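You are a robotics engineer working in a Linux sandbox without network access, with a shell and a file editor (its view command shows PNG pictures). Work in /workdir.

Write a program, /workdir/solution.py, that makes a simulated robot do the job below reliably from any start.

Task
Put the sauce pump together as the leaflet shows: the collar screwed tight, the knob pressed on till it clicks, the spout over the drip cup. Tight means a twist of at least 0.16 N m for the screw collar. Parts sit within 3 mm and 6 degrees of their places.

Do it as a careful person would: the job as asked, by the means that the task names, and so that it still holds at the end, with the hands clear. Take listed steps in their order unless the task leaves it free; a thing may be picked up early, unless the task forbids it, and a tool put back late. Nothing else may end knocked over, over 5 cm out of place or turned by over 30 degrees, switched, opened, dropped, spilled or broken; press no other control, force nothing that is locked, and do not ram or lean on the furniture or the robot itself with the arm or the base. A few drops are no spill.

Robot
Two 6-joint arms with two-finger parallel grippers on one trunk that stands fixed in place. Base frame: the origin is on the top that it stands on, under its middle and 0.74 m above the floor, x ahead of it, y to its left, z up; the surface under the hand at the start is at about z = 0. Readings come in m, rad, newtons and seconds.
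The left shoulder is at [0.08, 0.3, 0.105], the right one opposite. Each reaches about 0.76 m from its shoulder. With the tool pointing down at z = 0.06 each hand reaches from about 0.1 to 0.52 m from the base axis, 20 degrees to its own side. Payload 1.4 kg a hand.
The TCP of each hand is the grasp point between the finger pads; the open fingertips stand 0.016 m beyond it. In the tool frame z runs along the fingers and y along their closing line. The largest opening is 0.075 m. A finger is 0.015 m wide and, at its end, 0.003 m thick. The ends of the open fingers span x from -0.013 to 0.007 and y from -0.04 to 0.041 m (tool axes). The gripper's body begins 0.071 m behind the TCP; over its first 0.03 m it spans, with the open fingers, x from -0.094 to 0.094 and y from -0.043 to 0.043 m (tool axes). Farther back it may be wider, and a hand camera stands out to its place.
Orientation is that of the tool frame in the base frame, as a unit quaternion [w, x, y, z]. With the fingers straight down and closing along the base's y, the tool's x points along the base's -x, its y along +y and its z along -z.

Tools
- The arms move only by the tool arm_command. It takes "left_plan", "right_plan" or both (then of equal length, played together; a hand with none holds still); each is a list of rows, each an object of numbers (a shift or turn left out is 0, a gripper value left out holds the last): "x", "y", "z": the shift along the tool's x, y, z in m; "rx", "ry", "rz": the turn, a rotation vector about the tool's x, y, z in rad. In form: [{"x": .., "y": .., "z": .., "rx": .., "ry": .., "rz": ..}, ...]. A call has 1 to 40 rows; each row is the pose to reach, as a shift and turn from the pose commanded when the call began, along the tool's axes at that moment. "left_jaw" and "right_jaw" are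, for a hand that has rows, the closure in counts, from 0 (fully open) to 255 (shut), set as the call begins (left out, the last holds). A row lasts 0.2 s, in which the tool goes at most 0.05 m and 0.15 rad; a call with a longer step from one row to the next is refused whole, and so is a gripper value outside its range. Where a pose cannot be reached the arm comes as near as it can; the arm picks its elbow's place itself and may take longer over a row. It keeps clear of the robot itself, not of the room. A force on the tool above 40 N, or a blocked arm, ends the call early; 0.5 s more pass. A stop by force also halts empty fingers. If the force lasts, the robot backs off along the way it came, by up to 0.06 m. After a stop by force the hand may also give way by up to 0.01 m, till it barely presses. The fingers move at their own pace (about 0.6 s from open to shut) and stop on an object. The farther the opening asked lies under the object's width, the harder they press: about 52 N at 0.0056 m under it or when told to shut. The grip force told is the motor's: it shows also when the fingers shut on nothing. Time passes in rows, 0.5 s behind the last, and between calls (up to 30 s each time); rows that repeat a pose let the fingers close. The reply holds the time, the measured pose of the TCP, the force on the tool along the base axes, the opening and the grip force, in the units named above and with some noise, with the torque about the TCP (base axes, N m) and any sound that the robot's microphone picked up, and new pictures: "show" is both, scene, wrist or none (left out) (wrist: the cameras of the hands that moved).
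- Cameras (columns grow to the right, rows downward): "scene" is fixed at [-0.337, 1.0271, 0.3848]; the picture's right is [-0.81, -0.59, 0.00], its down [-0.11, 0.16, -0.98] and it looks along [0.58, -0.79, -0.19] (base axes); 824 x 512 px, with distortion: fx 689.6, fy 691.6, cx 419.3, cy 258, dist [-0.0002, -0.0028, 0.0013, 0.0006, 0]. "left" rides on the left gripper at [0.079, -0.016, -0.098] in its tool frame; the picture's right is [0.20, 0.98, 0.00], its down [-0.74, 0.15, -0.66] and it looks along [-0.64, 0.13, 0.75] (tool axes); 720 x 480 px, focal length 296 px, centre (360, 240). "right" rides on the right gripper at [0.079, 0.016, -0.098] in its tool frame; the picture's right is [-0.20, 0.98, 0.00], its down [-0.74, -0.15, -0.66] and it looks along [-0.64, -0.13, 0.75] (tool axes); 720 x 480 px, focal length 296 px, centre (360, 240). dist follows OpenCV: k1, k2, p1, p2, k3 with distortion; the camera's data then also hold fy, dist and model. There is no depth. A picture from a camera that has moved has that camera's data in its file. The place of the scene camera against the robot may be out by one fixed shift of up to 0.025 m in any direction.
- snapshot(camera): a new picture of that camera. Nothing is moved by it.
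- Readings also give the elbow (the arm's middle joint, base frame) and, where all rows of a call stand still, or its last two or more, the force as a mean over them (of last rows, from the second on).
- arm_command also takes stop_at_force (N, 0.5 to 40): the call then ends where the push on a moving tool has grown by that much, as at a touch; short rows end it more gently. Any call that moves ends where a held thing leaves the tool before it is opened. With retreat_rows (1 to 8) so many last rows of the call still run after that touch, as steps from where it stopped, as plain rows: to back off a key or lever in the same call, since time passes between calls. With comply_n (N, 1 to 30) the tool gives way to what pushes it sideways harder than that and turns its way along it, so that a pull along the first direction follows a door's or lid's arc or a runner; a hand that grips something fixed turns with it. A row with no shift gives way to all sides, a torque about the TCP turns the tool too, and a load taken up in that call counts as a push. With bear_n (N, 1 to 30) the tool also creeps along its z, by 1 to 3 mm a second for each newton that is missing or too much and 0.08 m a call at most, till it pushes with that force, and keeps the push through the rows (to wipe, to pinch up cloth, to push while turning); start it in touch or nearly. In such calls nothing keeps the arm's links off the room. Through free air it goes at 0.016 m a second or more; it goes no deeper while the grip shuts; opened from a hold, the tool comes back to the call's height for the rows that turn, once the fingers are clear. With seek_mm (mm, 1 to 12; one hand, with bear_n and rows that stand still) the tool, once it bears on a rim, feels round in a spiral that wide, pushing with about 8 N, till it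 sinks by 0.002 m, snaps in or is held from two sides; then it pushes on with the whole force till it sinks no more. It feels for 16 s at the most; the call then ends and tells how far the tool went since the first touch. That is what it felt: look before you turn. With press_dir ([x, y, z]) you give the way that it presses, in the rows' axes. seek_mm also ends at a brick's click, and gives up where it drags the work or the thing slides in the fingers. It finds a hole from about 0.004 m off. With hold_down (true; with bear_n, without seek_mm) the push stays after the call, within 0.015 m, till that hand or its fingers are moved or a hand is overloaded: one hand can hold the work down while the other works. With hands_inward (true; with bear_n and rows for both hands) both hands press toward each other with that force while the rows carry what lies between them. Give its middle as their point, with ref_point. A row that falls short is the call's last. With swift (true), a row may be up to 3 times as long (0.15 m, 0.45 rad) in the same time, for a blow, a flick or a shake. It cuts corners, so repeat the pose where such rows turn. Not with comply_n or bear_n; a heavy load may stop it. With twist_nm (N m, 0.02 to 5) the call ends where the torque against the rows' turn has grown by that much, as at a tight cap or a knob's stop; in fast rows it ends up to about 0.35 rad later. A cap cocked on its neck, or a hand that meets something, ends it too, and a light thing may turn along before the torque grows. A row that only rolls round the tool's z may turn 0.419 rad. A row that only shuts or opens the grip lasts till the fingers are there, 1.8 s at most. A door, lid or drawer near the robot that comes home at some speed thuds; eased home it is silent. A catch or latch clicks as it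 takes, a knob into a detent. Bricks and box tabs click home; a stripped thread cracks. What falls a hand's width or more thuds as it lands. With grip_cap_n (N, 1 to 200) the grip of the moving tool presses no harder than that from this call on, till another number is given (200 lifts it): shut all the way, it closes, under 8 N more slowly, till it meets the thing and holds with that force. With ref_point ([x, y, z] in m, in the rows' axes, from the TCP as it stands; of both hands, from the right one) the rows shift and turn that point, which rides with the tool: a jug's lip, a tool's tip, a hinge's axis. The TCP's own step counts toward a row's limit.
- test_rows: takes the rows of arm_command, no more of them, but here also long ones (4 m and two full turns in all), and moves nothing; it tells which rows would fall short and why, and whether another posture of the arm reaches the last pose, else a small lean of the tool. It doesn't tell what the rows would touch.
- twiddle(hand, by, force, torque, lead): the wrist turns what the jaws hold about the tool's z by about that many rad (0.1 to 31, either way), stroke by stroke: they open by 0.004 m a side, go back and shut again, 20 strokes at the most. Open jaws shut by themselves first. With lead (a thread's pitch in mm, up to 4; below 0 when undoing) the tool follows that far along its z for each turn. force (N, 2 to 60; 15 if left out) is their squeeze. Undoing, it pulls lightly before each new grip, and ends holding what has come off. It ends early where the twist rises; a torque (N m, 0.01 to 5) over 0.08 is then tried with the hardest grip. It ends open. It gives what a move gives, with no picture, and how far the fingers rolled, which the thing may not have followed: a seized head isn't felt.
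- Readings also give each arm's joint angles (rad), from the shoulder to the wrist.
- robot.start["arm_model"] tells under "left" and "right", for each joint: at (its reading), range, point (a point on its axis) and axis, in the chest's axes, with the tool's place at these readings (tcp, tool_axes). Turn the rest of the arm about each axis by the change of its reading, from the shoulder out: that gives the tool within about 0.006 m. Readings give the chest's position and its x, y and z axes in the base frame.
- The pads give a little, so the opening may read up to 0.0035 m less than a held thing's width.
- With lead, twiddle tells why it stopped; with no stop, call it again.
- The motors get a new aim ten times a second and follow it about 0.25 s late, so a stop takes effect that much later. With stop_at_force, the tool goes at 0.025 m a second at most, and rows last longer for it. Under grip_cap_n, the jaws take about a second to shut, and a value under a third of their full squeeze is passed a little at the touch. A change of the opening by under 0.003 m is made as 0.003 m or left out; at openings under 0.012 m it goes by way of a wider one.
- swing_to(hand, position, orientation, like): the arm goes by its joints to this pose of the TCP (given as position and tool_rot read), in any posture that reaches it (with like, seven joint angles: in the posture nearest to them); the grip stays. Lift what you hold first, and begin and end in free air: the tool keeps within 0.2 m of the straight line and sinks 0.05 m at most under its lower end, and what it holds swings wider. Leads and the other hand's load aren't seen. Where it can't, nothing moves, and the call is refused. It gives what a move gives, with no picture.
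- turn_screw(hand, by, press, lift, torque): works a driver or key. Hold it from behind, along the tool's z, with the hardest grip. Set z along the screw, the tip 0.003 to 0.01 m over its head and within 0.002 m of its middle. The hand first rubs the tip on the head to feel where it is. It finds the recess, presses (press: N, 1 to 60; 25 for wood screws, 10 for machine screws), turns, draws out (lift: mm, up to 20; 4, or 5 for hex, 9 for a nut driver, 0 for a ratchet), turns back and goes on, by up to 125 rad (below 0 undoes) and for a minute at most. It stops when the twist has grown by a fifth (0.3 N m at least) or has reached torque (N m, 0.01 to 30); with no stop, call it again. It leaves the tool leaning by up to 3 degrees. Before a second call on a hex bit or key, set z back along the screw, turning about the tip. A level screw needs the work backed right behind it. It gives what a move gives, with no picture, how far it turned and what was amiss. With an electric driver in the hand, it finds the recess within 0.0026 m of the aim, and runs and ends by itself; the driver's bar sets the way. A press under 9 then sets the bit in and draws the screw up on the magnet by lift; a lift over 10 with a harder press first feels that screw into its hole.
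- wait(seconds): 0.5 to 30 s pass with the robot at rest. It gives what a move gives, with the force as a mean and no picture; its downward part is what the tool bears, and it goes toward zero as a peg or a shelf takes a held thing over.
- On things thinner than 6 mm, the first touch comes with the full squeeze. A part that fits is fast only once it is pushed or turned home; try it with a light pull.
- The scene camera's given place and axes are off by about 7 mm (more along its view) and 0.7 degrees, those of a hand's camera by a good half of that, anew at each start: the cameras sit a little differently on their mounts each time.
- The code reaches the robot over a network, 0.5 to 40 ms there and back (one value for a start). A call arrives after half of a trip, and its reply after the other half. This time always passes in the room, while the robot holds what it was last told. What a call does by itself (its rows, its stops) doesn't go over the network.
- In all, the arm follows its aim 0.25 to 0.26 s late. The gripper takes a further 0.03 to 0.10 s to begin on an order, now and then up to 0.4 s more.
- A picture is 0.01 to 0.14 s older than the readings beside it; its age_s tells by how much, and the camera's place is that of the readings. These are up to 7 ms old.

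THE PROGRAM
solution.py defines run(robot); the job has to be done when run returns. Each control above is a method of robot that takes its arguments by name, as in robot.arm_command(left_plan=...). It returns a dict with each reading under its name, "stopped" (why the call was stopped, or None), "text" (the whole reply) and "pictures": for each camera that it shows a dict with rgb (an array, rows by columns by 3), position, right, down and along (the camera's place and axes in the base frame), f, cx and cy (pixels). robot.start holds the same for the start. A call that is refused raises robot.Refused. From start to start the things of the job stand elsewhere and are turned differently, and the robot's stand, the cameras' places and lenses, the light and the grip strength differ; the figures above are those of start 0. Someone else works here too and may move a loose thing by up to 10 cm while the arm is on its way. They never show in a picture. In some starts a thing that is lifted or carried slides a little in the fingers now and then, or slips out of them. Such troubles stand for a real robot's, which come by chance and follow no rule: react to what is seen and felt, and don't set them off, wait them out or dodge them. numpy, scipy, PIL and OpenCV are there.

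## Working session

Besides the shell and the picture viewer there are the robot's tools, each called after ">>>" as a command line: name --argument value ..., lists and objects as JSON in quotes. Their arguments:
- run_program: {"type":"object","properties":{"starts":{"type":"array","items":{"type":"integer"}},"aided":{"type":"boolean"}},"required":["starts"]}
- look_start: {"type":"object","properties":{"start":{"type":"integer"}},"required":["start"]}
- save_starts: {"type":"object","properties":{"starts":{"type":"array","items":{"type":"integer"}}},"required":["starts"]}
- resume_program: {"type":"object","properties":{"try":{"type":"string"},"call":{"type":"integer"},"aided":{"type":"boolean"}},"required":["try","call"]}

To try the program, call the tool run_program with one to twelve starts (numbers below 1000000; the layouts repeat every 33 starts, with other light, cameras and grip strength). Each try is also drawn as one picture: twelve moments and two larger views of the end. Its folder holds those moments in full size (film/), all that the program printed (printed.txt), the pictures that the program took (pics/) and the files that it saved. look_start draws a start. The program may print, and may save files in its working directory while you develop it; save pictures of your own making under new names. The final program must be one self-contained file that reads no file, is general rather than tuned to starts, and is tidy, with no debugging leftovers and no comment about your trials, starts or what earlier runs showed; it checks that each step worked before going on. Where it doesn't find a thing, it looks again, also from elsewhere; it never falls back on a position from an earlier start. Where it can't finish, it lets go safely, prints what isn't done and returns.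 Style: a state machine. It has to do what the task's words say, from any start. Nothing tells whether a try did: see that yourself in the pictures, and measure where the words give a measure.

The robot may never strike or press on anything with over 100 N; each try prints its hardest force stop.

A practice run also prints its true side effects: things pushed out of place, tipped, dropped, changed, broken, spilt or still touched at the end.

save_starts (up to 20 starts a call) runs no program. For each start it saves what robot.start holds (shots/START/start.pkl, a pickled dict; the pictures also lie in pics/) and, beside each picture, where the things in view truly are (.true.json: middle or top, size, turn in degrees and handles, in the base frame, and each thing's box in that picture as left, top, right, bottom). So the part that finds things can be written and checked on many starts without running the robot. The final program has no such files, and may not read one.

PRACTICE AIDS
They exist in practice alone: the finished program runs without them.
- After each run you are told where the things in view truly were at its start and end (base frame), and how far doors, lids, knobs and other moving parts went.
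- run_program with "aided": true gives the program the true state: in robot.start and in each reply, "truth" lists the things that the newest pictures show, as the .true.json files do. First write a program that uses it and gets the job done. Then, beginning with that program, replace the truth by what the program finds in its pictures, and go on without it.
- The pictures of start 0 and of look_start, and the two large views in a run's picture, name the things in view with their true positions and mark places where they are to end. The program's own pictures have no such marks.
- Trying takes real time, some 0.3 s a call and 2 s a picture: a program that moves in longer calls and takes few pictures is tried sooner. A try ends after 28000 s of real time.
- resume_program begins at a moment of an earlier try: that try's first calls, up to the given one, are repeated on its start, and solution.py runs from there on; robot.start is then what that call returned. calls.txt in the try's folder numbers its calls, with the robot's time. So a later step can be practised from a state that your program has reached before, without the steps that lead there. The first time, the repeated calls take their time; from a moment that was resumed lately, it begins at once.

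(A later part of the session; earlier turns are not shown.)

```bash
cd /workdir/dev/src; cat d_picture.py e_belief.py
```

```text
# ---------------------------------------------------------------------------
# Pictures and the edges in them.
# ---------------------------------------------------------------------------

OPPONENTS = np.array([[0.3, 0.5, 0.2], [1.2, 0.6, -1.8], [1.2, -1.2, 0.0]], np.float32)
COLOURS = ("red", "yellow", "teal", "black", "grey", "pale")


def sample(image, places):
    """The image at places (n, m, 2), interpolated."""
    return cv2.remap(image, places.astype(np.float32), None, cv2.INTER_LINEAR, borderMode=cv2.BORDER_REPLICATE)


class Picture:
    """One picture of a hand's camera, with the readings of its moment."""

    def __init__(self, data, arm):
        self.rgb = np.ascontiguousarray(data["rgb"][..., :3])
        self.focal = float(data["f"])
        self.centre = np.array([data["cx"], data["cy"]], float) - 0.5
        self.size = np.array(self.rgb.shape[1::-1])
        self.arm, self.opening = arm, arm.opening
        self.reading = arm.chain.joints(camera_pose(data) @ inverse(arm.mount))

    def project(self, local):
        return local[..., :2] / np.maximum(local[..., 2:], 1e-3) * self.focal + self.centre

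    def inside(self, pixels, border=3):
        return ((pixels >= border) & (pixels <= self.size - 1 - border)).all(-1)

    def camera(self):
        return self.arm.camera_at(self.reading + self.arm.offsets)

    def cover(self, camera, placed_shapes):
        """The pixels that some shapes take up."""
        mask = np.zeros(self.rgb.shape[:2], np.uint8)
        for shape, place in placed_shapes:
            for hull in shape.hulls:
                local = moved(inverse(camera) @ place, hull)
                if (local[:, 2] > 0.01).any():
                    pixels = self.project(np.maximum(local, [-9, -9, 0.01]))
                    cv2.fillConvexPoly(mask, cv2.convexHull(np.rint(pixels).astype(np.int32)), 1)
        return mask

    def hand(self):
        """Where the camera sees its own hand."""
        mask = self.cover(self.arm.true_mount(), self.arm.pieces(self.opening))
        return cv2.dilate(mask, np.ones((7, 7), np.uint8)) + cv2.erode(mask, np.ones((7, 7), np.uint8))

    @functools.lru_cache(maxsize=2)
    def gradients(self):
        """The gradients of the light's strength and colour, in units of the picture's own grain."""
        level = np.maximum(np.median(self.rgb[:180:4, ::4].reshape(-1, 3), axis=0), 30).astype(np.float32)
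        tones = cv2.transform((self.rgb / level) ** 2, OPPONENTS)
        fine = np.dstack([cv2.GaussianBlur(tones[..., c], (0, 0), blur) for c, blur in enumerate((0.6, 1.0, 1.0))])
        fine -= cv2.GaussianBlur(tones, (0, 0), 3.5)
        around = 3.2 * np.sqrt(cv2.blur(cv2.blur(tones[..., :1], (15, 15)), (15, 15))[..., None].clip(0) + 0.05)
        gx, gy = (cv2.Scharr(fine, -1, dx, 1 - dx, scale=1 / 32) / around for dx in (1, 0))
        grain = np.percentile(np.abs(gx[:180:2, ::3]).reshape(-1, 3), 35, axis=0) * 2.2
        grain = np.maximum(np.maximum(grain, 0.7 * grain[0]), 0.0012).astype(np.float32)
        return gx / grain, gy / grain

    def peaks(self, pixels, normals, reach):
        """The edges that cross each normal within reach: offsets and beliefs, both (n, m)."""
        offsets = np.arange(-reach - 1, reach + 1.01, 0.5)
        along = normals[:, None, ::-1] * [1, -1]
        places = pixels[:, None] + offsets[:, None] * normals[:, None]
        gx, gy = (sum(sample(g, places + k * along) for k in (-1.3, 0, 1.3)) / 3 for g in self.gradients())
        nx, ny = normals.astype(np.float32).T[..., None, None]
        across = np.linalg.norm(gx * nx + gy * ny, axis=2)
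        askew = np.linalg.norm(gx * ny - gy * nx, axis=2)
        across = cv2.GaussianBlur(across, (3, 1), 0)
        before, here, after = across[:, :-2], across[:, 1:-1], across[:, 2:]
        strongest = cv2.dilate(across, np.ones((1, 11), np.uint8))[:, 1:-1] + 1e-6
        belief = here ** 4 / (here ** 4 + 3.0 ** 4) * np.minimum(1.6 * here / strongest, 1) ** 2
        belief *= (here > before) & (here >= after) & (askew[:, 1:-1] < 0.55 * here + 0.8)
        refined = 0.25 * (before - after) / np.minimum(before - 2 * here + after, -1e-6)
        best = np.argsort(-belief, axis=1)[:, :max(4, int(reach * 0.7))]
        return (np.take_along_axis(offsets[1:-1] + refined.clip(-0.5, 0.5), best, 1),
                np.take_along_axis(belief, best, 1))

    def edge_pixels(self):
        """The pixels that lie on edges, and the edges' directions there."""
        gx, gy = self.gradients()
        cos = cv2.GaussianBlur((gx ** 2 - gy ** 2).sum(2), (0, 0), 0.8)
        sin = cv2.GaussianBlur(2 * (gx * gy).sum(2), (0, 0), 0.8)
        size, angle = np.sqrt(np.hypot(cos, sin)) * 50, np.arctan2(sin, cos) / 2
        dx, dy = (np.clip(size * f(angle), -3e4, 3e4).astype(np.int16) for f in (np.cos, np.sin))
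        edges = cv2.Canny(dx, dy, 110, 190, L2gradient=True) * (self.hand == 0)
        _, labels, stats, _ = cv2.connectedComponentsWithStats(edges)
        rows, columns = np.nonzero((edges > 0) & (stats[labels, cv2.CC_STAT_AREA] >= 6))
        return np.c_[columns, rows], np.c_[-np.sin(angle[rows, columns]), np.cos(angle[rows, columns])]

    def colours(self):
        """Each pixel's number in COLOURS, judged against the picture's light parts."""
        logs = np.log(cv2.blur(self.rgb, (3, 3)).astype(np.float32) + 6)
        tones = cv2.transform(logs, np.float32([[0.3, 0.5, 0.2], [1, -1, 0], [0, 1, -1]]))
        some = tones[::6, ::6][self.hand[::6, ::6] == 0]
        light, red, yellow = cv2.split(tones - np.median(some[some[:, 0] >= np.percentile(some[:, 0], 40)], axis=0))
        tests = [red > 0.5, yellow > 0.7, (red < -0.13) & (light > -1.3), light < -0.95, light < -0.17]
        return np.select(tests, range(len(tests)), len(tests)).astype(np.uint8)

    def features(self):
        """Distinct spots outside the hand: their rays in the camera's frame and their descriptors."""
        grey = cv2.cvtColor(self.rgb, cv2.COLOR_RGB2GRAY)
        grey = cv2.convertScaleAbs(grey, alpha=130 / max(np.median(grey[:150]), 1))
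        free = (cv2.dilate(self.hand, np.ones((17, 17), np.uint8)) == 0).astype(np.uint8)
        spots, looks = cv2.SIFT_create(900, contrastThreshold=0.015).detectAndCompute(grey, free)
        if not spots:
            return np.zeros((0, 3)), np.zeros((0, 128), np.float32)
        flat = (np.array([spot.pt for spot in spots]) - 0.25 - self.centre) / self.focal
        return unit(np.c_[flat, np.ones(len(flat))]), np.sqrt(looks / looks.sum(1, keepdims=True))


def camera_pose(data):
    axes = np.array([data["right"], data["down"], data["along"]], float).T
    return pose(data["position"], turn(turn_vector(axes)))


# ---------------------------------------------------------------------------
# Belief: one Kalman filter over the errors of both arms and the poses of all things.
# ---------------------------------------------------------------------------

OFFSETS, PLAY, MOUNT, FOOT = (slice(k, k + 6) for k in (0, 6, 12, 18))
STATES = 24 * len(SIDES) + 6 * len(KINDS)
PLAY_SPREAD = np.array([2.2, 1.6, 2.2, 2.2, 2.0, 2.0]) * 1e-3
ERROR_SPREAD = np.r_[np.array([0.6, 0.6, 0.7, 2.5, 2, 2.5]) * DEG, PLAY_SPREAD, np.array([2.4, 2, 4.5]) * MM,
                     [0.33 * DEG] * 3, np.array([15, 5, 4]) * MM, np.array([0.25, 0.4, 0.01]) * DEG]
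SAG = np.r_[np.array([0, 0.45, 0.65]) * DEG, np.zeros(17), 1.5 * MM, 0, -DEG, 0]
DRIFT_PER_RADIAN = np.array([0.6, 0.8, 0.8, 1.6, 1.6, 1.2]) * 1e-3


def spread(shift, turn_degrees):
    """The covariance of a step, from its spreads in millimetres and degrees."""
    return np.diag(np.r_[np.broadcast_to(shift, 3) * MM, np.broadcast_to(turn_degrees, 3) * DEG] ** 2)


def carried(place, doubt):
    """A doubt given along a carrier's axes, along those of a thing at some place on it."""
    matrix = adjoint(inverse(place))
    return matrix @ doubt @ matrix.T


def tool_reading(reply, side):
    w, x, y, z = reply[f"{side}_tool_rot"]
    return pose(reply[f"{side}_position"], Rotation.from_quat([x, y, z, w]).as_matrix())


class Arm:
    """An arm's readings, and the errors that part them from where it truly is."""

    def __init__(self, side, first, start):
        self.side, self.chain, self.states = side, Chain(side), np.arange(first, first + 24)
        self.error, self.palm = SAG.copy(), palm_shape(SIDES[side])
        self.offsets = self.error[OFFSETS]
        self.mount = inverse(tool_reading(start, side)) @ camera_pose(start["pictures"][side])
        self.read(start)
        self.aim, self.aim_known, self.sag, self.sides = self.reading, False, np.zeros(6), np.zeros(6)

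    def read(self, reply):
        self.reading = self.chain.joints(tool_reading(reply, self.side))
        self.opening = reply[f"{self.side}_opening"]

    def foot(self):
        return nudged(pose(self.chain.root), self.error[FOOT]) @ pose(-self.chain.root)

    def true_mount(self):
        return nudged(self.mount, self.error[MOUNT])

    def tool_at(self, q):
        return self.foot() @ self.chain.forward(q)

    def camera_at(self, q):
        return self.tool_at(q) @ self.true_mount()

    def joints_for(self, tool):
        return self.chain.joints(inverse(self.foot()) @ tool)

    def joints(self):
        return self.reading + self.offsets + self.error[PLAY]

    def world(self):
        return self.tool_at(self.joints())

    def twist(self, q=None, camera=False):
        """How the states move the tool or the camera."""
        q = self.joints() if q is None else q
        matrix = np.zeros((6, STATES))
        matrix[:, self.states[OFFSETS]] = matrix[:, self.states[PLAY]] = adjoint(self.foot()) @ self.chain.twists(q)
        matrix[:, self.states[FOOT]] = adjoint(self.foot() @ pose(self.chain.root))
        if camera:
            matrix[:, self.states[MOUNT]] = adjoint(self.camera_at(q))
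        return matrix

    def pieces(self, opening):
        """The hand's shapes and their poses in the tool frame."""
        return [(self.palm, np.eye(4))] + [(shape, pose(sign * opening / 2 * EY)) for sign, shape in FINGERS.items()]


class Body:
    """A thing and its pose on what carries it: the table (None), another thing or a hand."""

    def __init__(self, name, shape, states=(), kind=None):
        self.name, self.shape, self.states, self.kind = name, shape, np.array(states, int), kind
        self.carrier = self.pose = None

    def world(self):
        return self.pose if self.carrier is None else self.carrier.world() @ self.pose

    def twist(self):
        matrix = np.zeros((6, STATES)) if self.carrier is None else self.carrier.twist()
        matrix[:, self.states] = adjoint(self.world())[:, :len(self.states)]
        return matrix

    def known(self):
        return self.pose is not None and (not isinstance(self.carrier, Body) or self.carrier.known())

    def rests_on(self, other):
        return self.carrier is other or (isinstance(self.carrier, Body) and self.carrier.rests_on(other))


class Edges:
    """The visible edge points of a shape in a picture, and how a step of the shape moves them."""

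    def __init__(self, picture, camera, shape, place, screens, spacing=2.5):
        relative = inverse(camera) @ place
        points, there = shape.outline(inverse(relative)[:3, 3])
        local = moved(relative, points)
        pixels = picture.project(local)
        keep = np.flatnonzero(there & (local[:, 2] > 0.04) & picture.inside(pixels, 5))
        cells = (pixels[keep] / spacing).astype(int) @ [1, 1000] + 1000000 * shape.runs[keep].astype(int)
        keep = keep[np.unique(cells, return_index=True)[1]]
        if shape is not picture.arm.palm:
            keep = keep[picture.hand[pixels[keep, 1].astype(int), pixels[keep, 0].astype(int)] != 1]
        material = np.zeros(len(keep))
        for other, where in [(shape, place)] + screens:
            back = inverse(where)
            targets, eye = moved(back @ place, points[keep]), (back @ camera)[:3, 3]
            ways = unit(targets - eye)
            near = np.linalg.norm(np.cross(other.middle - eye, ways), axis=1) < other.reach
            if near.any():
                material[near] += other.material(targets[near], eye)
        keep = keep[material < shape.slacks[keep]]
        local, tangents = local[keep], shape.tangents[keep] @ relative[:3, :3].T
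        flat = local[:, :2] / local[:, 2:]
        self.pixels, self.count = pixels[keep], len(keep)
        self.normals = unit((tangents[:, :2] - flat * tangents[:, 2:])[:, ::-1] * [1, -1])
        pull = np.c_[self.normals, -(self.normals * flat).sum(1)] * picture.focal / local[:, 2:] @ relative[:3, :3]
        self.jacobian = np.c_[pull, np.cross(points[keep], pull)]

    def weights(self):
        """Edges that lie too near to another to be told apart count little."""
        apart = self.pixels[:, None] - self.pixels
        across = np.abs((apart * self.normals[:, None]).sum(2))
        beside = (across > 0.5) & (across < 2.5) & ((apart ** 2).sum(2) < 10)
        return np.where((beside & (np.abs(self.normals @ self.normals.T) > 0.9)).any(1), 0.15, 1.0)


class Fit:
    """A shape fitted to one picture, within a given doubt of where it was thought to be."""

    def __init__(self, picture, camera, shape, place, screens, doubt):
        self.step, self.count, self.quality = np.zeros(6), 0, 0.0
        self.information, self.pull = np.zeros((6, 6)), np.zeros(6)
        root = np.linalg.cholesky(doubt + spread(0.01, 0.01))
        for attempt in range(3):
            start = self.step
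            edges = Edges(picture, camera, shape, nudged(place, start), screens)
            if edges.count < 8:
                self.count = 0
                return
            vague = np.percentile(np.linalg.norm(edges.jacobian @ root, axis=1), 80) if attempt == 0 else 0.0
            offsets, beliefs = picture.peaks(edges.pixels, edges.normals, int(np.clip(3 * vague + 3, 6, 26)))
            offsets = offsets + (edges.jacobian @ start)[:, None]
            if vague > 0.9:
                self.step = self.search(edges.jacobian, offsets, beliefs, root, vague)
            self.settle(edges, offsets, beliefs, root)
            if np.abs(edges.jacobian @ (self.step - start)).mean() < 1.2:
                break

    @staticmethod
    def search(jacobian, offsets, beliefs, root, vague):
        """The step that lays most points on edges, by sampling ever more narrowly."""
        some = slice(None, None, len(jacobian) // 110 + 1)
        moves, offsets, beliefs = (np.float32(a[some]) for a in (jacobian @ root, offsets, beliefs))
        random, mean, width = np.random.default_rng(0), np.zeros(6), 1.2 * np.eye(6)
        for tolerance in np.geomspace(np.clip(vague, 2.5, 5), 1.8, 3 if vague < 2.5 else 6):
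            tries = np.float32(mean + random.normal(size=(260, 6)) @ width.T)
            misses = (offsets - (tries @ moves.T)[..., None]) / np.float32(tolerance)
            scores = (beliefs * np.maximum(1 - misses ** 2, 0)).max(2).sum(1) - 0.8 * (tries ** 2).sum(1)
            best = tries[np.argsort(-scores)[:16]]
            mean, width = best[:8].mean(0), np.linalg.cholesky(1.3 * np.cov(best.T) + 1e-3 * np.eye(6))
        return root @ mean

    def settle(self, edges, offsets, beliefs, root):
        jacobian, weights, prior = edges.jacobian, edges.weights(), np.linalg.inv(root @ root.T)
        for width in (1.3, 1.3, 1.0, 1.0, 0.8, 0.8, 0.7):
            misses = offsets - (jacobian @ self.step)[:, None]
            shares = beliefs * np.exp(-0.5 * (misses / width) ** 2)
            total = shares.sum(1) + 1e-9
            weighted = jacobian.T * (weights * total / (total + 0.15))
            self.information, self.pull = weighted @ jacobian, weighted @ ((shares * offsets).sum(1) / total)
            self.step = np.linalg.solve(self.information + prior, self.pull)
        hits = [(beliefs * np.exp(-0.5 * ((misses + aside) / 0.9) ** 2)).max(1) @ weights / weights.sum()
                for aside in (0, -4.5, -2.8, 2.8, 4.5)]
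        self.count, self.quality = weights.sum(), hits[0] - np.mean(hits[1:])


class Belief:
    def __init__(self, start):
        self.arms = {side: Arm(side, 24 * k, start) for k, side in enumerate(SIDES)}
        self.bodies = {name: Body(name, kind.shape, 48 + 6 * k + np.arange(6), kind)
                       for k, (name, kind) in enumerate(KINDS.items())}
        self.covariance = np.diag(np.r_[ERROR_SPREAD, ERROR_SPREAD, np.zeros(STATES - 48)] ** 2)
        for arm in self.arms.values():
            at_tool, as_read = adjoint(inverse(arm.world())) @ arm.twist(), np.diag([(4 * MM) ** -2] * 3 + [0] * 3)
            miss = step_between(arm.world(), arm.chain.forward(arm.reading))
            self.fuse(at_tool, as_read, as_read @ miss, np.zeros((6, 6)))

    def known(self):
        return [body for body in self.bodies.values() if body.known()]

    def other(self, arm):
        return next(each for each in self.arms.values() if each is not arm)

    def held(self, arm):
        return next((body for body in self.known() if body.carrier is arm), None)

    def saved(self):
        return (self.covariance.copy(), [arm.error.copy() for arm in self.arms.values()],
                [(body.carrier, body.pose) for body in self.bodies.values()])

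    def restore(self, saved):
        self.covariance = saved[0].copy()
        for arm, error in zip(self.arms.values(), saved[1]):
            arm.error[:] = error
        for body, (carrier, place) in zip(self.bodies.values(), saved[2]):
            body.carrier, body.pose = carrier, place

    def reset(self, states, covariance):
        self.covariance[states], self.covariance[:, states] = 0, 0
        self.covariance[np.ix_(states, states)] = covariance

    def put(self, body, carrier, place, doubt):
        """Say anew where a thing is on its carrier."""
        body.carrier, body.pose = carrier, place
        self.reset(body.states, doubt)

    def loosen(self, body, doubt):
        self.covariance[np.ix_(body.states, body.states)] += doubt

    def hand_over(self, body, carrier):
        """A thing stays where it is, but from now on it rides on another carrier."""
        change, place = np.eye(STATES), body.world()
        change[body.states] = self.doubt(body, 0 if carrier is None else carrier.twist())[0]
        body.carrier, body.pose = carrier, place if carrier is None else inverse(carrier.world()) @ place
        self.covariance = change @ self.covariance @ change.T

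    def centre(self, body, point):
        """The fingers have shut on a thing: a point of it has come to lie midway between them."""
        across = body.pose[1, :3]
        self.loosen(body, carried(body.pose, spread([0.5, 2.5, 0.2], [1.0, 0.7, 0.7])))
        row = np.r_[across, np.cross(point, across)] / (0.25 * MM)
        self.fuse(np.eye(STATES)[body.states], np.outer(row, row),
                  -row * moved(body.pose, point[None])[0, 1] / (0.25 * MM), np.zeros((6, 6)))

    def stirred(self, arm, travel=0.0, kept=0.0):
        """An arm has moved: its joints lie anew in their play, and it bends a little differently."""
        play = arm.states[PLAY]
        arm.error[PLAY] *= kept
        self.covariance[play] *= kept
        self.covariance[:, play] *= kept
        self.covariance[play, play] += (1 - kept ** 2) * PLAY_SPREAD ** 2
        self.covariance[arm.states[OFFSETS], arm.states[OFFSETS]] += DRIFT_PER_RADIAN ** 2 * travel

    def shift(self, step):
        for arm in self.arms.values():
            arm.error += step[arm.states]
        for body in self.known():
            body.pose = nudged(body.pose, step[body.states])

    def fuse(self, matrix, information, pull, noise):
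        """Take in what was measured of matrix @ states, given in information form."""
        reach = self.covariance @ matrix.T
        gain = reach @ np.linalg.inv(np.eye(6) + information @ (matrix @ reach + noise))
        self.shift(gain @ pull)
        self.covariance -= gain @ information @ reach.T
        self.covariance = (self.covariance + self.covariance.T) / 2

    def doubt(self, body, other_twist):
        """The covariance of a thing's pose against something else, along the thing's own axes."""
        matrix = adjoint(inverse(body.world())) @ (body.twist() - other_twist)
        return matrix, matrix @ self.covariance @ matrix.T

    def screens(self, picture, tool, without):
        """All that may hide a thing in this picture."""
        return ([(body.shape, body.world()) for body in self.known() if body is not without]
                + [(shape, tool @ place) for shape, place in picture.arm.pieces(picture.opening)])

    def fit(self, picture, body, leeways=()):
        """Fit one thing to a picture of the arm's present posture, and learn from it if it is there.

        Leeways are further doubts, ever wider, which are granted where the thing fits better for them.
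        """
        arm = picture.arm
        camera, place = arm.camera_at(arm.joints()), body.world()
        matrix, doubt = self.doubt(body, arm.twist(camera=True))
        sight = body.shape.middle - (inverse(place) @ camera)[:3, 3]
        roughness = body.kind.roughness if body.kind else 0.3
        noise = spread(roughness, 0.1 + roughness / 4)
        noise[:3, :3] += 0.004 ** 2 * np.outer(sight, sight)
        scene = picture, camera, body.shape, place, self.screens(picture, arm.world(), body)
        fit, granted = Fit(*scene, doubt + noise), 0.0
        for leeway in leeways:
            other = Fit(*scene, doubt + noise + leeway)
            surprise = other.step @ np.linalg.solve(doubt + noise, other.step)
            if other.count >= 12 and other.quality > fit.quality + 0.04 and surprise > 16:
                fit, granted = other, leeway
            if fit.quality > 2 * good_quality(body.name):
                break
        fit.good = fit.count >= 12 and fit.quality > good_quality(body.name)
        if fit.good:
            self.loosen(body, granted)
            self.fuse(matrix, fit.information, fit.pull, noise)
        return fit

    def review(self, picture, body):
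        """Fit a thing to a picture that was taken earlier, from another posture."""
        arm, reading = picture.arm, picture.arm.reading
        self.stirred(arm, 0.05)
        arm.reading = picture.reading
        fit = self.fit(picture, body)
        arm.reading = reading
        self.stirred(arm)
        return fit

    def observe_fingers(self, picture):
        """The wide open fingers show how the camera sits on the hand."""
        fingers = Body("fingers", picture.arm.palm)
        fingers.carrier, fingers.pose = picture.arm, np.eye(4)
        return self.fit(picture, fingers)

    def calibrate(self, pictures):
        """Find the arms' errors from the spots that pairs of pictures have in common."""
        features, pairs = [picture.features() for picture in pictures], []
        for i, j in itertools.combinations(range(len(pictures)), 2):
            (rays_i, looks_i), (rays_j, looks_j) = features[i], features[j]
            if min(len(rays_i), len(rays_j)) < 8 or pictures[i].camera()[:3, 2] @ pictures[j].camera()[:3, 2] < 0.4:
                continue
            alike = looks_i @ looks_j.T
            partners, rows = alike.argmax(1), np.arange(len(alike))
            second, first = np.partition(alike, -2, axis=1)[:, -2:].T
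            sure = (alike.argmax(0)[partners] == rows) & (first > 0.9) & (1 - first < 0.6 * (1 - second))
            if sure.sum() >= 8:
                pairs.append((i, j, rays_i[sure], rays_j[partners[sure]]))
        prior, total = np.linalg.inv(self.covariance[:48, :48]), np.zeros(48)
        for width in (25, 25, 12, 12, 6, 6, 3, 3, 1.5, 1.5, 1, 1):
            cameras = [picture.camera() for picture in pictures]
            twists = [p.arm.twist(p.reading + p.arm.offsets, camera=True)[:, :48] for p in pictures]
            information, pull = prior.copy(), -prior @ total
            for i, j, rays_i, rays_j in pairs:
                a, b = rays_i @ cameras[i][:3, :3].T, rays_j @ cameras[j][:3, :3].T
                line = cameras[j][:3, 3] - cameras[i][:3, 3]
                normal, both = np.cross(line, a), np.cross(a, b)
                scale = pictures[i].focal / np.sqrt((normal ** 2 + np.cross(line, b) ** 2).sum(1) + 1e-5)
                misses = (normal * b).sum(1) * scale
                jacobian = np.c_[both, np.cross(cameras[j][:3, 3], both) + np.cross(b, normal)] * scale[:, None]
                weighted = jacobian.T / (1 + (misses / width) ** 2) ** 2 / width ** 2
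                plays = np.c_[twists[i][:, pictures[i].arm.states[PLAY]], twists[j][:, pictures[j].arm.states[PLAY]]]
                damping = np.linalg.inv(np.eye(6) + weighted @ jacobian @ (plays * 6e-5 @ plays.T))
                matrix = twists[j] - twists[i]
                matrix[:, [*range(6, 12), *range(30, 36)]] = 0
                information += matrix.T @ damping @ weighted @ jacobian @ matrix
                pull -= matrix.T @ damping @ weighted @ misses
            step = np.linalg.solve(information, pull)
            total += step
            self.shift(np.r_[step, np.zeros(STATES - 48)])
        self.covariance[:48, :48] = np.linalg.inv(prior + (information - prior) / 3)


def good_quality(name):
    return {"spring": 0.17, "base": 0.2, "spout": 0.2, "plunger": 0.22, "barrel": 0.22}.get(name, 0.25)
```

```bash
cd /workdir/dev/src; cat f_search.py g_driver.py
```

```text
# ---------------------------------------------------------------------------
# Search: pictures vote, on level sheets over the table, for edges and colours.
# ---------------------------------------------------------------------------

CELL = 3 * MM
LEVEL = 4 * MM
BINS = 8
FARTHEST = 0.68
TRUNK = trunk_shape()


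def direction_bin(ways):
    return np.rint(np.arctan2(ways[..., 1], ways[..., 0]) * (BINS / np.pi)).astype(int) % BINS


def resting_doubt(place, shift=4.0, yaw=4.0):
    """How well a thing that rests on a flat top is known, along its own axes."""
    back = np.kron(np.eye(2), place[:3, :3].T)
    return back @ spread([shift, shift, 0.3], [0.2, 0.2, yaw]) @ back.T


@functools.lru_cache(maxsize=None)
def template(kind, rest_number):
    """The level edges of a thing at rest that show from above: points, directions and weights."""
    shape, rest = kind.shape, kind.rests[rest_number]
    eyes = moved(inverse(rest), np.array([(np.cos(a), np.sin(a), 1.3) for a in np.arange(8) * np.pi / 4 + 0.2]))
    weights = np.mean([there & (shape.material(points, eye) < shape.slacks)
                       for eye in eyes for points, there in [shape.outline(eye)]], axis=0)
    points, ways = moved(rest, shape.outline(eyes.mean(0))[0]), shape.tangents @ rest[:3, :3].T
    keep = np.flatnonzero((np.abs(ways[:, 2]) < 0.2) & (weights > 0.2) & (points[:, 2] < 0.18))
    keep = keep[::len(keep) // 90 + 1]
    return points[keep], ways[keep], weights[keep] / weights[keep].sum()


class View:
    """A picture without the things that are known to be in it."""

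    def __init__(self, picture, placed_shapes):
        self.picture, self.camera = picture, picture.camera()
        self.free = (picture.hand == 0).astype(np.uint8)
        self.blot(placed_shapes)

    def blot(self, placed_shapes):
        for shape, place in placed_shapes:
            if shape is KINDS["holder"].shape:
                mask = np.zeros_like(self.free)
                columns, rows = Edges(self.picture, self.camera, shape, place, []).pixels.astype(int).T
                mask[rows, columns] = 1
            else:
                mask = self.picture.cover(self.camera, [(shape, place)])
            self.free[cv2.dilate(mask, np.ones((7, 7), np.uint8)) > 0] = 0

    def edges(self):
        pixels, ways = self.picture.edge_pixels
        keep = self.free[pixels[:, 1], pixels[:, 0]] > 0
        return pixels[keep], ways[keep]

    def showing(self, colour):
        if colour in ("printed", "wiry"):
            mask, (columns, rows) = np.zeros(self.free.shape, np.float32), self.edges()[0].T
            mask[rows, columns] = 1
            return np.uint8(100 * np.clip(cv2.GaussianBlur(mask, (0, 0), 4.5) * 7 - 0.5, 0, 1))
        return np.uint8(self.picture.colours == COLOURS.index(colour)) * 100

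    def sees(self, points):
        """How large and how whole some points are in the picture."""
        local = moved(inverse(self.camera), points)
        pixels = self.picture.project(local)
        inside = (local[:, 2] > 0.05) & self.picture.inside(pixels)
        columns, rows = pixels[inside].astype(int).T
        return (self.picture.hand[rows, columns] == 0).sum() / len(points) / np.linalg.norm(local, axis=1).mean()


class Sheets:
    """A rectangle of the table, cut into cells."""

    def __init__(self, views, low, high):
        self.views, self.low = views, np.array(low)
        self.size = tuple(int(count) for count in np.ceil((np.array(high) - low) / CELL))
        self.x, self.y = np.meshgrid(*(np.float32(low[k] + CELL * np.arange(self.size[k])) for k in (0, 1)))

    def homography(self, view, z):
        """From cells at height z to pixels."""
        lens = np.array([[view.picture.focal, 0, view.picture.centre[0]],
                         [0, view.picture.focal, view.picture.centre[1]], [0, 0, 1]])
        cells = np.array([[CELL, 0, self.low[0]], [0, CELL, self.low[1]], [0, 0, z], [0, 0, 1]])
        return lens @ inverse(view.camera)[:3] @ cells

    def warped(self, view, z, image):
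        return cv2.warpPerspective(image, self.homography(view, z), self.size,
                                   flags=cv2.INTER_NEAREST | cv2.WARP_INVERSE_MAP)

    def seen(self, view, z):
        x, y, height = np.float32(view.camera[:3, 3] - z * EZ)
        ahead = np.float32(view.camera[:3, 2])
        near = (self.x - x) ** 2 + (self.y - y) ** 2 < min(FARTHEST ** 2 - height ** 2, (3 * max(height, 0)) ** 2)
        return self.warped(view, z, view.free) * (near & ((self.x - x) * ahead[0] + (self.y - y) * ahead[1]
                                                          > height * ahead[2]))

    def colour_votes(self, z, images):
        votes, count = np.zeros((2, *self.x.shape), np.float32)
        for view, image in zip(self.views, images):
            seen = self.seen(view, z)
            votes += self.warped(view, z, image) * seen
            count += seen
        return votes / (count + 0.7) / 100

    def edge_votes(self, z):
        """For each direction, how much more often than by chance an edge runs through each cell."""
        votes, count = np.zeros((BINS, *self.x.shape), np.uint8), np.zeros(self.x.shape, np.float32)
        for view in self.views:
            seen, (pixels, ways) = self.seen(view, z), view.edges()
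            count += seen
            back = np.linalg.inv(self.homography(view, z))
            here, onward = (np.c_[p, np.ones(len(p))] @ back.T for p in (pixels, pixels + ways))
            cells, ways = here[:, :2] / here[:, 2:], onward[:, :2] / onward[:, 2:] - here[:, :2] / here[:, 2:]
            keep = (here[:, 2] > 0) & ((cells >= 0) & (cells <= np.array(self.size) - 1)).all(1)
            (columns, rows), marks = np.rint(cells[keep]).astype(int).T, np.zeros_like(votes)
            for aside in (-0.13, 0.13):
                marks[direction_bin(ways[keep] @ about(EZ, aside)[:2, :2]), rows, columns] = 1
            votes += cv2.dilate(marks.reshape(-1, self.size[0]), np.ones((3, 3), np.uint8)).reshape(votes.shape) * seen
        votes = votes / (count + np.float32(0.7))
        chance = cv2.blur(votes.mean(0), (9, 9))
        return np.array([cv2.GaussianBlur(sheet - chance, (0, 0), 0.8) for sheet in votes])

    def guesses(self, kind, rest_number, floor, count):
        """The most likely poses of a thing on a top of some height, with their scores."""
        rest = kind.rests[rest_number]
        (points, ways, weights), core = template(kind, rest_number), moved(rest, kind.core)
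        period = kind.period if rest is STANDING else 2 * np.pi
        turns = about(EZ, np.linspace(0, period, int(period * kind.shape.reach / (2 * CELL)) + 1, endpoint=False)
                      ) if period else np.eye(3)[None]
        turns = turns[::len(turns) // 100 + 1]
        border = int(kind.shape.reach / CELL) + 25
        terms, images = [], [view.showing(kind.colour) for view in self.views]
        for level in np.unique(np.rint(points[:, 2] / LEVEL)):
            some = np.rint(points[:, 2] / LEVEL) == level
            terms.append((self.edge_votes(floor + points[some, 2].mean()), points[some], ways[some], weights[some]))
        for z in np.unique(core[:, 2].round(4)):
            some, share = core[:, 2].round(4) == z, 0.25 if kind.colour in ("grey", "pale") else 0.8
            votes = cv2.GaussianBlur(self.colour_votes(floor + z, images), (0, 0), 1.2)
            if kind.colour == "wiry":
                _, labels, stats, _ = cv2.connectedComponentsWithStats(np.uint8(votes > 0.25))
                votes[(labels > 0) & (stats[labels, 2:4].max(2) * CELL > 5 * kind.shape.reach)] = -0.2
            terms.append((votes[None], core[some], core[some], np.full(some.sum(), share / len(core))))
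        terms = [(np.pad(np.int8(votes * 100), ((0, 0), (border, border), (border, border))), *others)
                 for votes, *others in terms]
        best, best_turn = np.full(self.x.shape, -1, np.float32), np.zeros(self.x.shape, np.uint8)
        for number, rotation in enumerate(turns):
            score = np.zeros(self.x.shape, np.float32)
            for votes, spots, directions, shares in terms:
                cells = np.rint((spots @ rotation.T)[:, :2] / CELL).astype(int) + border
                for (i, j), k, share in zip(cells, direction_bin(directions @ rotation.T) % len(votes), shares):
                    score += votes[k, j:j + self.size[1], i:i + self.size[0]] * np.float32(share / 100)
            best_turn[score > best] = number
            best = np.maximum(best, score)
        rows, columns = np.nonzero((best == cv2.dilate(best, np.ones((9, 9), np.uint8))) & (best > 0.1))
        order = np.argsort(-best[rows, columns])[:count]
        return [(best[j, i], pose((self.x[j, i], self.y[j, i], floor), turns[best_turn[j, i]]) @ rest)
                for j, i in zip(rows[order], columns[order])]


class Search:
    """Finds things in a set of pictures and tells the belief."""

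    def __init__(self, belief, pictures):
        self.belief = belief
        known = [(body.shape, body.world()) for body in belief.known()]
        self.views = [View(picture, known) for picture in pictures]

    def floor_at(self, point):
        """The known thing whose flat top lies under a point, if any, and that top's height."""
        for body in self.belief.known():
            x, y, _ = moved(inverse(body.world()), point[None])[0]
            for width, length, middle, z in body.kind.decks:
                if abs(x) < width / 2 and abs(y - middle) < length / 2:
                    return body, body.world()[2, 3] + z
        return None, 0.0

    def plausible(self, middle):
        """A thing is neither in the robot nor behind the leaflet."""
        leaflet = self.belief.bodies["leaflet"]
        behind = leaflet.known() and moved(inverse(leaflet.world()), middle)[0, 1] > 0.07
        feet = [np.linalg.norm((middle[0] - arm.chain.root)[:2]) for arm in self.belief.arms.values()]
        return not behind and TRUNK.distance(middle)[0] > 0 and min(feet) > 0.05

    def guesses(self, body, low, high):
        """Poses worth a closer look, each with its carrier and its doubt."""
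        holder, found = self.belief.bodies["holder"], []
        if body.name == "spout" and holder.known():
            yield [(holder, upright(*SOCKET, yaw), spread([1.5, 1.5, 1], [2.5, 2.5, 9]))
                   for yaw in np.arange(0, 360, 18) * DEG]
        areas = [(None, 0.0, low, high)]
        for other in self.belief.known():
            if len(other.kind.decks) and body.shape.reach < 0.06:
                corners = moved(other.world(), other.shape.hulls[0])[:, :2]
                if (corners.max(0) > low).all() and (corners.min(0) < high).all():
                    areas.append((other, other.world()[2, 3] + other.kind.decks[0, 3],
                                  corners.min(0) - 0.04, corners.max(0) + 0.04))
        for (under, floor, *corners), number in itertools.product(areas, range(len(body.kind.rests))):
            for score, place in Sheets(self.views, *corners).guesses(body.kind, number, floor, 8):
                middle = moved(place, body.shape.middle[None])
                if self.floor_at(middle[0])[0] is under and self.plausible(middle):
                    found.append((score, place))
        found = sorted(found, key=lambda each: -each[0])[:5]
        spins = np.arange(0, 90, 15) if body.name == "barrel" else np.array([0, 180] if len(body.kind.decks) else [0])
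        yield [(None, place, resting_doubt(place)) for score, first in found if score > 0.6 * found[0][0]
               for place in first @ pose(rotation=about(EZ, spins * DEG))]

    def merit(self, body, views):
        """How well a thing fits the pictures that show it best; the belief learns from them."""
        points = moved(body.world(), body.shape.points[::len(body.shape.points) // 20])
        sights = np.array([view.sees(points) for view in self.views])
        chosen = [self.views[k] for k in np.argsort(-sights)[:views] if sights[k] > 0.4 * sights.max() > 0]
        fits = [self.belief.review(view.picture, body) for view in chosen]
        return sum(fit.count * fit.quality for fit in fits) / (sum(fit.count for fit in fits) + 10)

    def find(self, body, middle, reach):
        """Whether the thing is found within some reach of a place on the table."""
        low, high = np.maximum(middle - reach, (-0.15, -0.85)), np.minimum(middle + reach, (0.8, 0.85))
        body.carrier = body.pose = None
        before = self.belief.saved()
        for guesses in self.guesses(body, low, high):
            for views, kept in ((2, 3), (6, 1)):
                merits = []
                for guess in guesses:
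                    self.belief.put(body, *guess)
                    merits.append(self.merit(body, views))
                    self.belief.restore(before)
                order = np.argsort(merits)[::-1][:kept]
                guesses, merits = [guesses[k] for k in order], [merits[k] for k in order]
            if guesses and merits[0] > good_quality(body.name):
                self.belief.put(body, *guesses[0])
                self.merit(body, 8)
                for view in self.views:
                    view.camera = view.picture.camera()
                    view.blot([(body.shape, body.world())])
                return True
        return False


# ---------------------------------------------------------------------------
# Driver: turns true joint angles into the robot's rows.
# ---------------------------------------------------------------------------

STIFFNESS = np.array([380.0, 380.0, 380.0, 10.0, 10.0, 10.0])
LATE_ROWS = np.array([0, 0, 0, 0.6, 0.6, 0.6])
FRICTION = np.array([2.5, 4.0, 4.0, 9.0, 8.0, 9.0]) * 1e-3
WIDEST = 0.075


class Trouble(Exception):
    """A step cannot go on as planned."""


class NoWay(Trouble):
    """There is no clear way to a posture; nothing has moved."""


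class Stopped(Trouble):
    """The robot has ended a motion early."""


class Driver:
    def __init__(self, robot, belief):
        self.robot, self.belief, self.reply = robot, belief, robot.start

    def call(self, arm, name, **arguments):
        before = arm.reading
        try:
            self.reply = getattr(self.robot, name)(**arguments)
        except self.robot.Refused as refusal:
            raise Trouble(f"refused: {refusal}") from None
        for each in self.belief.arms.values():
            each.read(self.reply)
        travel = np.abs(arm.reading - before).max()
        self.belief.stirred(arm, travel, 0.9 * np.exp(-travel / 0.3))
        return self.reply

    @staticmethod
    def rows(arm, aims):
        here = arm.chain.forward(arm.aim)
        steps = [step_between(here, tool) for tool in arm.chain.forward(np.array(aims))]
        return [dict(zip(("x", "y", "z", "rx", "ry", "rz"), map(float, step))) for step in steps]

    def play(self, arm, aims, opening=None, **options):
        """One row for each aim. Raises Stopped where the robot stops or falls short."""
        if opening is not None:
            options[f"{arm.side}_jaw"] = int(round(255 * np.clip(1 - opening / WIDEST, 0, 1)))
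        for first in range(0, len(aims), 40):
            some = aims[first:first + 40]
            reply = self.call(arm, "arm_command", **{f"{arm.side}_plan": self.rows(arm, some)}, **options)
            arm.aim = some[-1]
            if reply["stopped"] or "out of reach" in reply["text"]:
                arm.aim, arm.aim_known, arm.sides = arm.reading, False, np.zeros(6)
                raise Stopped(reply["stopped"] or "out of reach")

    @staticmethod
    def paced(arm, corners, pace):
        """Aims from the present one through some corners, starting and ending gently."""
        corners = np.array([arm.aim, *corners])
        fine = np.concatenate([corners[:1]] + [np.linspace(a, b, 13)[1:] for a, b in zip(corners, corners[1:])])
        tools = arm.chain.forward(fine)
        shifts = np.linalg.norm(np.diff(tools[:, :3, 3], axis=0), axis=1) / 0.042
        turns = np.linalg.norm(turn_vector(np.swapaxes(tools[:-1, :3, :3], 1, 2) @ tools[1:, :3, :3]), axis=1) / 0.13
        way = np.r_[0, np.cumsum(np.maximum(shifts, turns) / pace + 1e-9)]
        speeds = np.ones(int(way[-1] + 1.9))
        speeds[0] = speeds[-1] = 0.55
        marks = np.cumsum(speeds) * way[-1] / speeds.sum()
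        return list(np.array([np.interp(marks, way, column) for column in fine.T]).T)

    @staticmethod
    def aims(arm, postures, wrench=np.zeros(6)):
        """Aims that bring the joints through some postures and bear a wrench, and the ways they last turn."""
        if not np.isfinite(postures).all():
            raise Trouble("out of reach")
        aims, sides, here = [], arm.sides, arm.joints()
        for q in postures:
            turning = np.abs(q - here) > 2e-3
            sides, here = np.where(turning, np.sign(q - here), sides), np.where(turning, q, here)
            torques = arm.chain.twists(q).T @ wrench
            aims.append(q - arm.joints() + arm.reading + arm.sag + sides * FRICTION + torques / STIFFNESS)
        return aims, sides

    def follow(self, arm, postures, pace=1.0, wrench=None, pause=False, **options):
        """Go through some postures: in free air, where the sag is learnt anew, or else with a wrench.

        With pause, the arm comes to rest before the small step to the last posture.
        """
        aims, arm.sides = self.aims(arm, postures, np.zeros(6) if wrench is None else wrench)
        path = self.paced(arm, aims[:-1], pace) + [aims[-2]] * 2 + [(aims[-2] + aims[-1]) / 2] if pause else \
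            self.paced(arm, aims, pace)
        path = np.array([arm.aim] + path + [aims[-1]] * 3)
        if pace < 0.5:
            path += LATE_ROWS * np.gradient(path, axis=0)
        self.play(arm, path[1:], **options)
        if wrench is None:
            arm.sag = arm.aim - arm.reading - arm.sides * FRICTION

    def force(self, arm):
        return np.array(self.reply.get(f"{arm.side}_mean force", self.reply[f"{arm.side}_wrist_force"]))

    def stay(self, arm, count, **options):
        self.play(arm, [arm.aim] * count, **options)

    def pin(self, arm):
        """In free air, make sure that the robot aims where this program thinks it does."""
        if not arm.aim_known:
            tool = arm.chain.forward(arm.aim)
            x, y, z, w = map(float, Rotation.from_matrix(tool[:3, :3]).as_quat())
            with contextlib.suppress(Trouble):
                reply = self.call(arm, "swing_to", hand=arm.side, position=tool[:3, 3].tolist(),
                                  orientation=[w, x, y, z])
                arm.aim_known = not reply["stopped"]

    def allows(self, arm, postures):
        """Whether the robot itself would go through these postures."""
        aims = self.paced(arm, self.aims(arm, postures)[0], 2.0)
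        rows = self.rows(arm, aims[::-1][::len(aims) // 40 + 1][::-1])
        try:
            return "fall short" not in self.robot.test_rows(**{f"{arm.side}_plan": rows})["text"]
        except self.robot.Refused:
            return False

    def picture(self, arm):
        return Picture(self.robot.snapshot(camera=arm.side)["pictures"][arm.side], arm)
```

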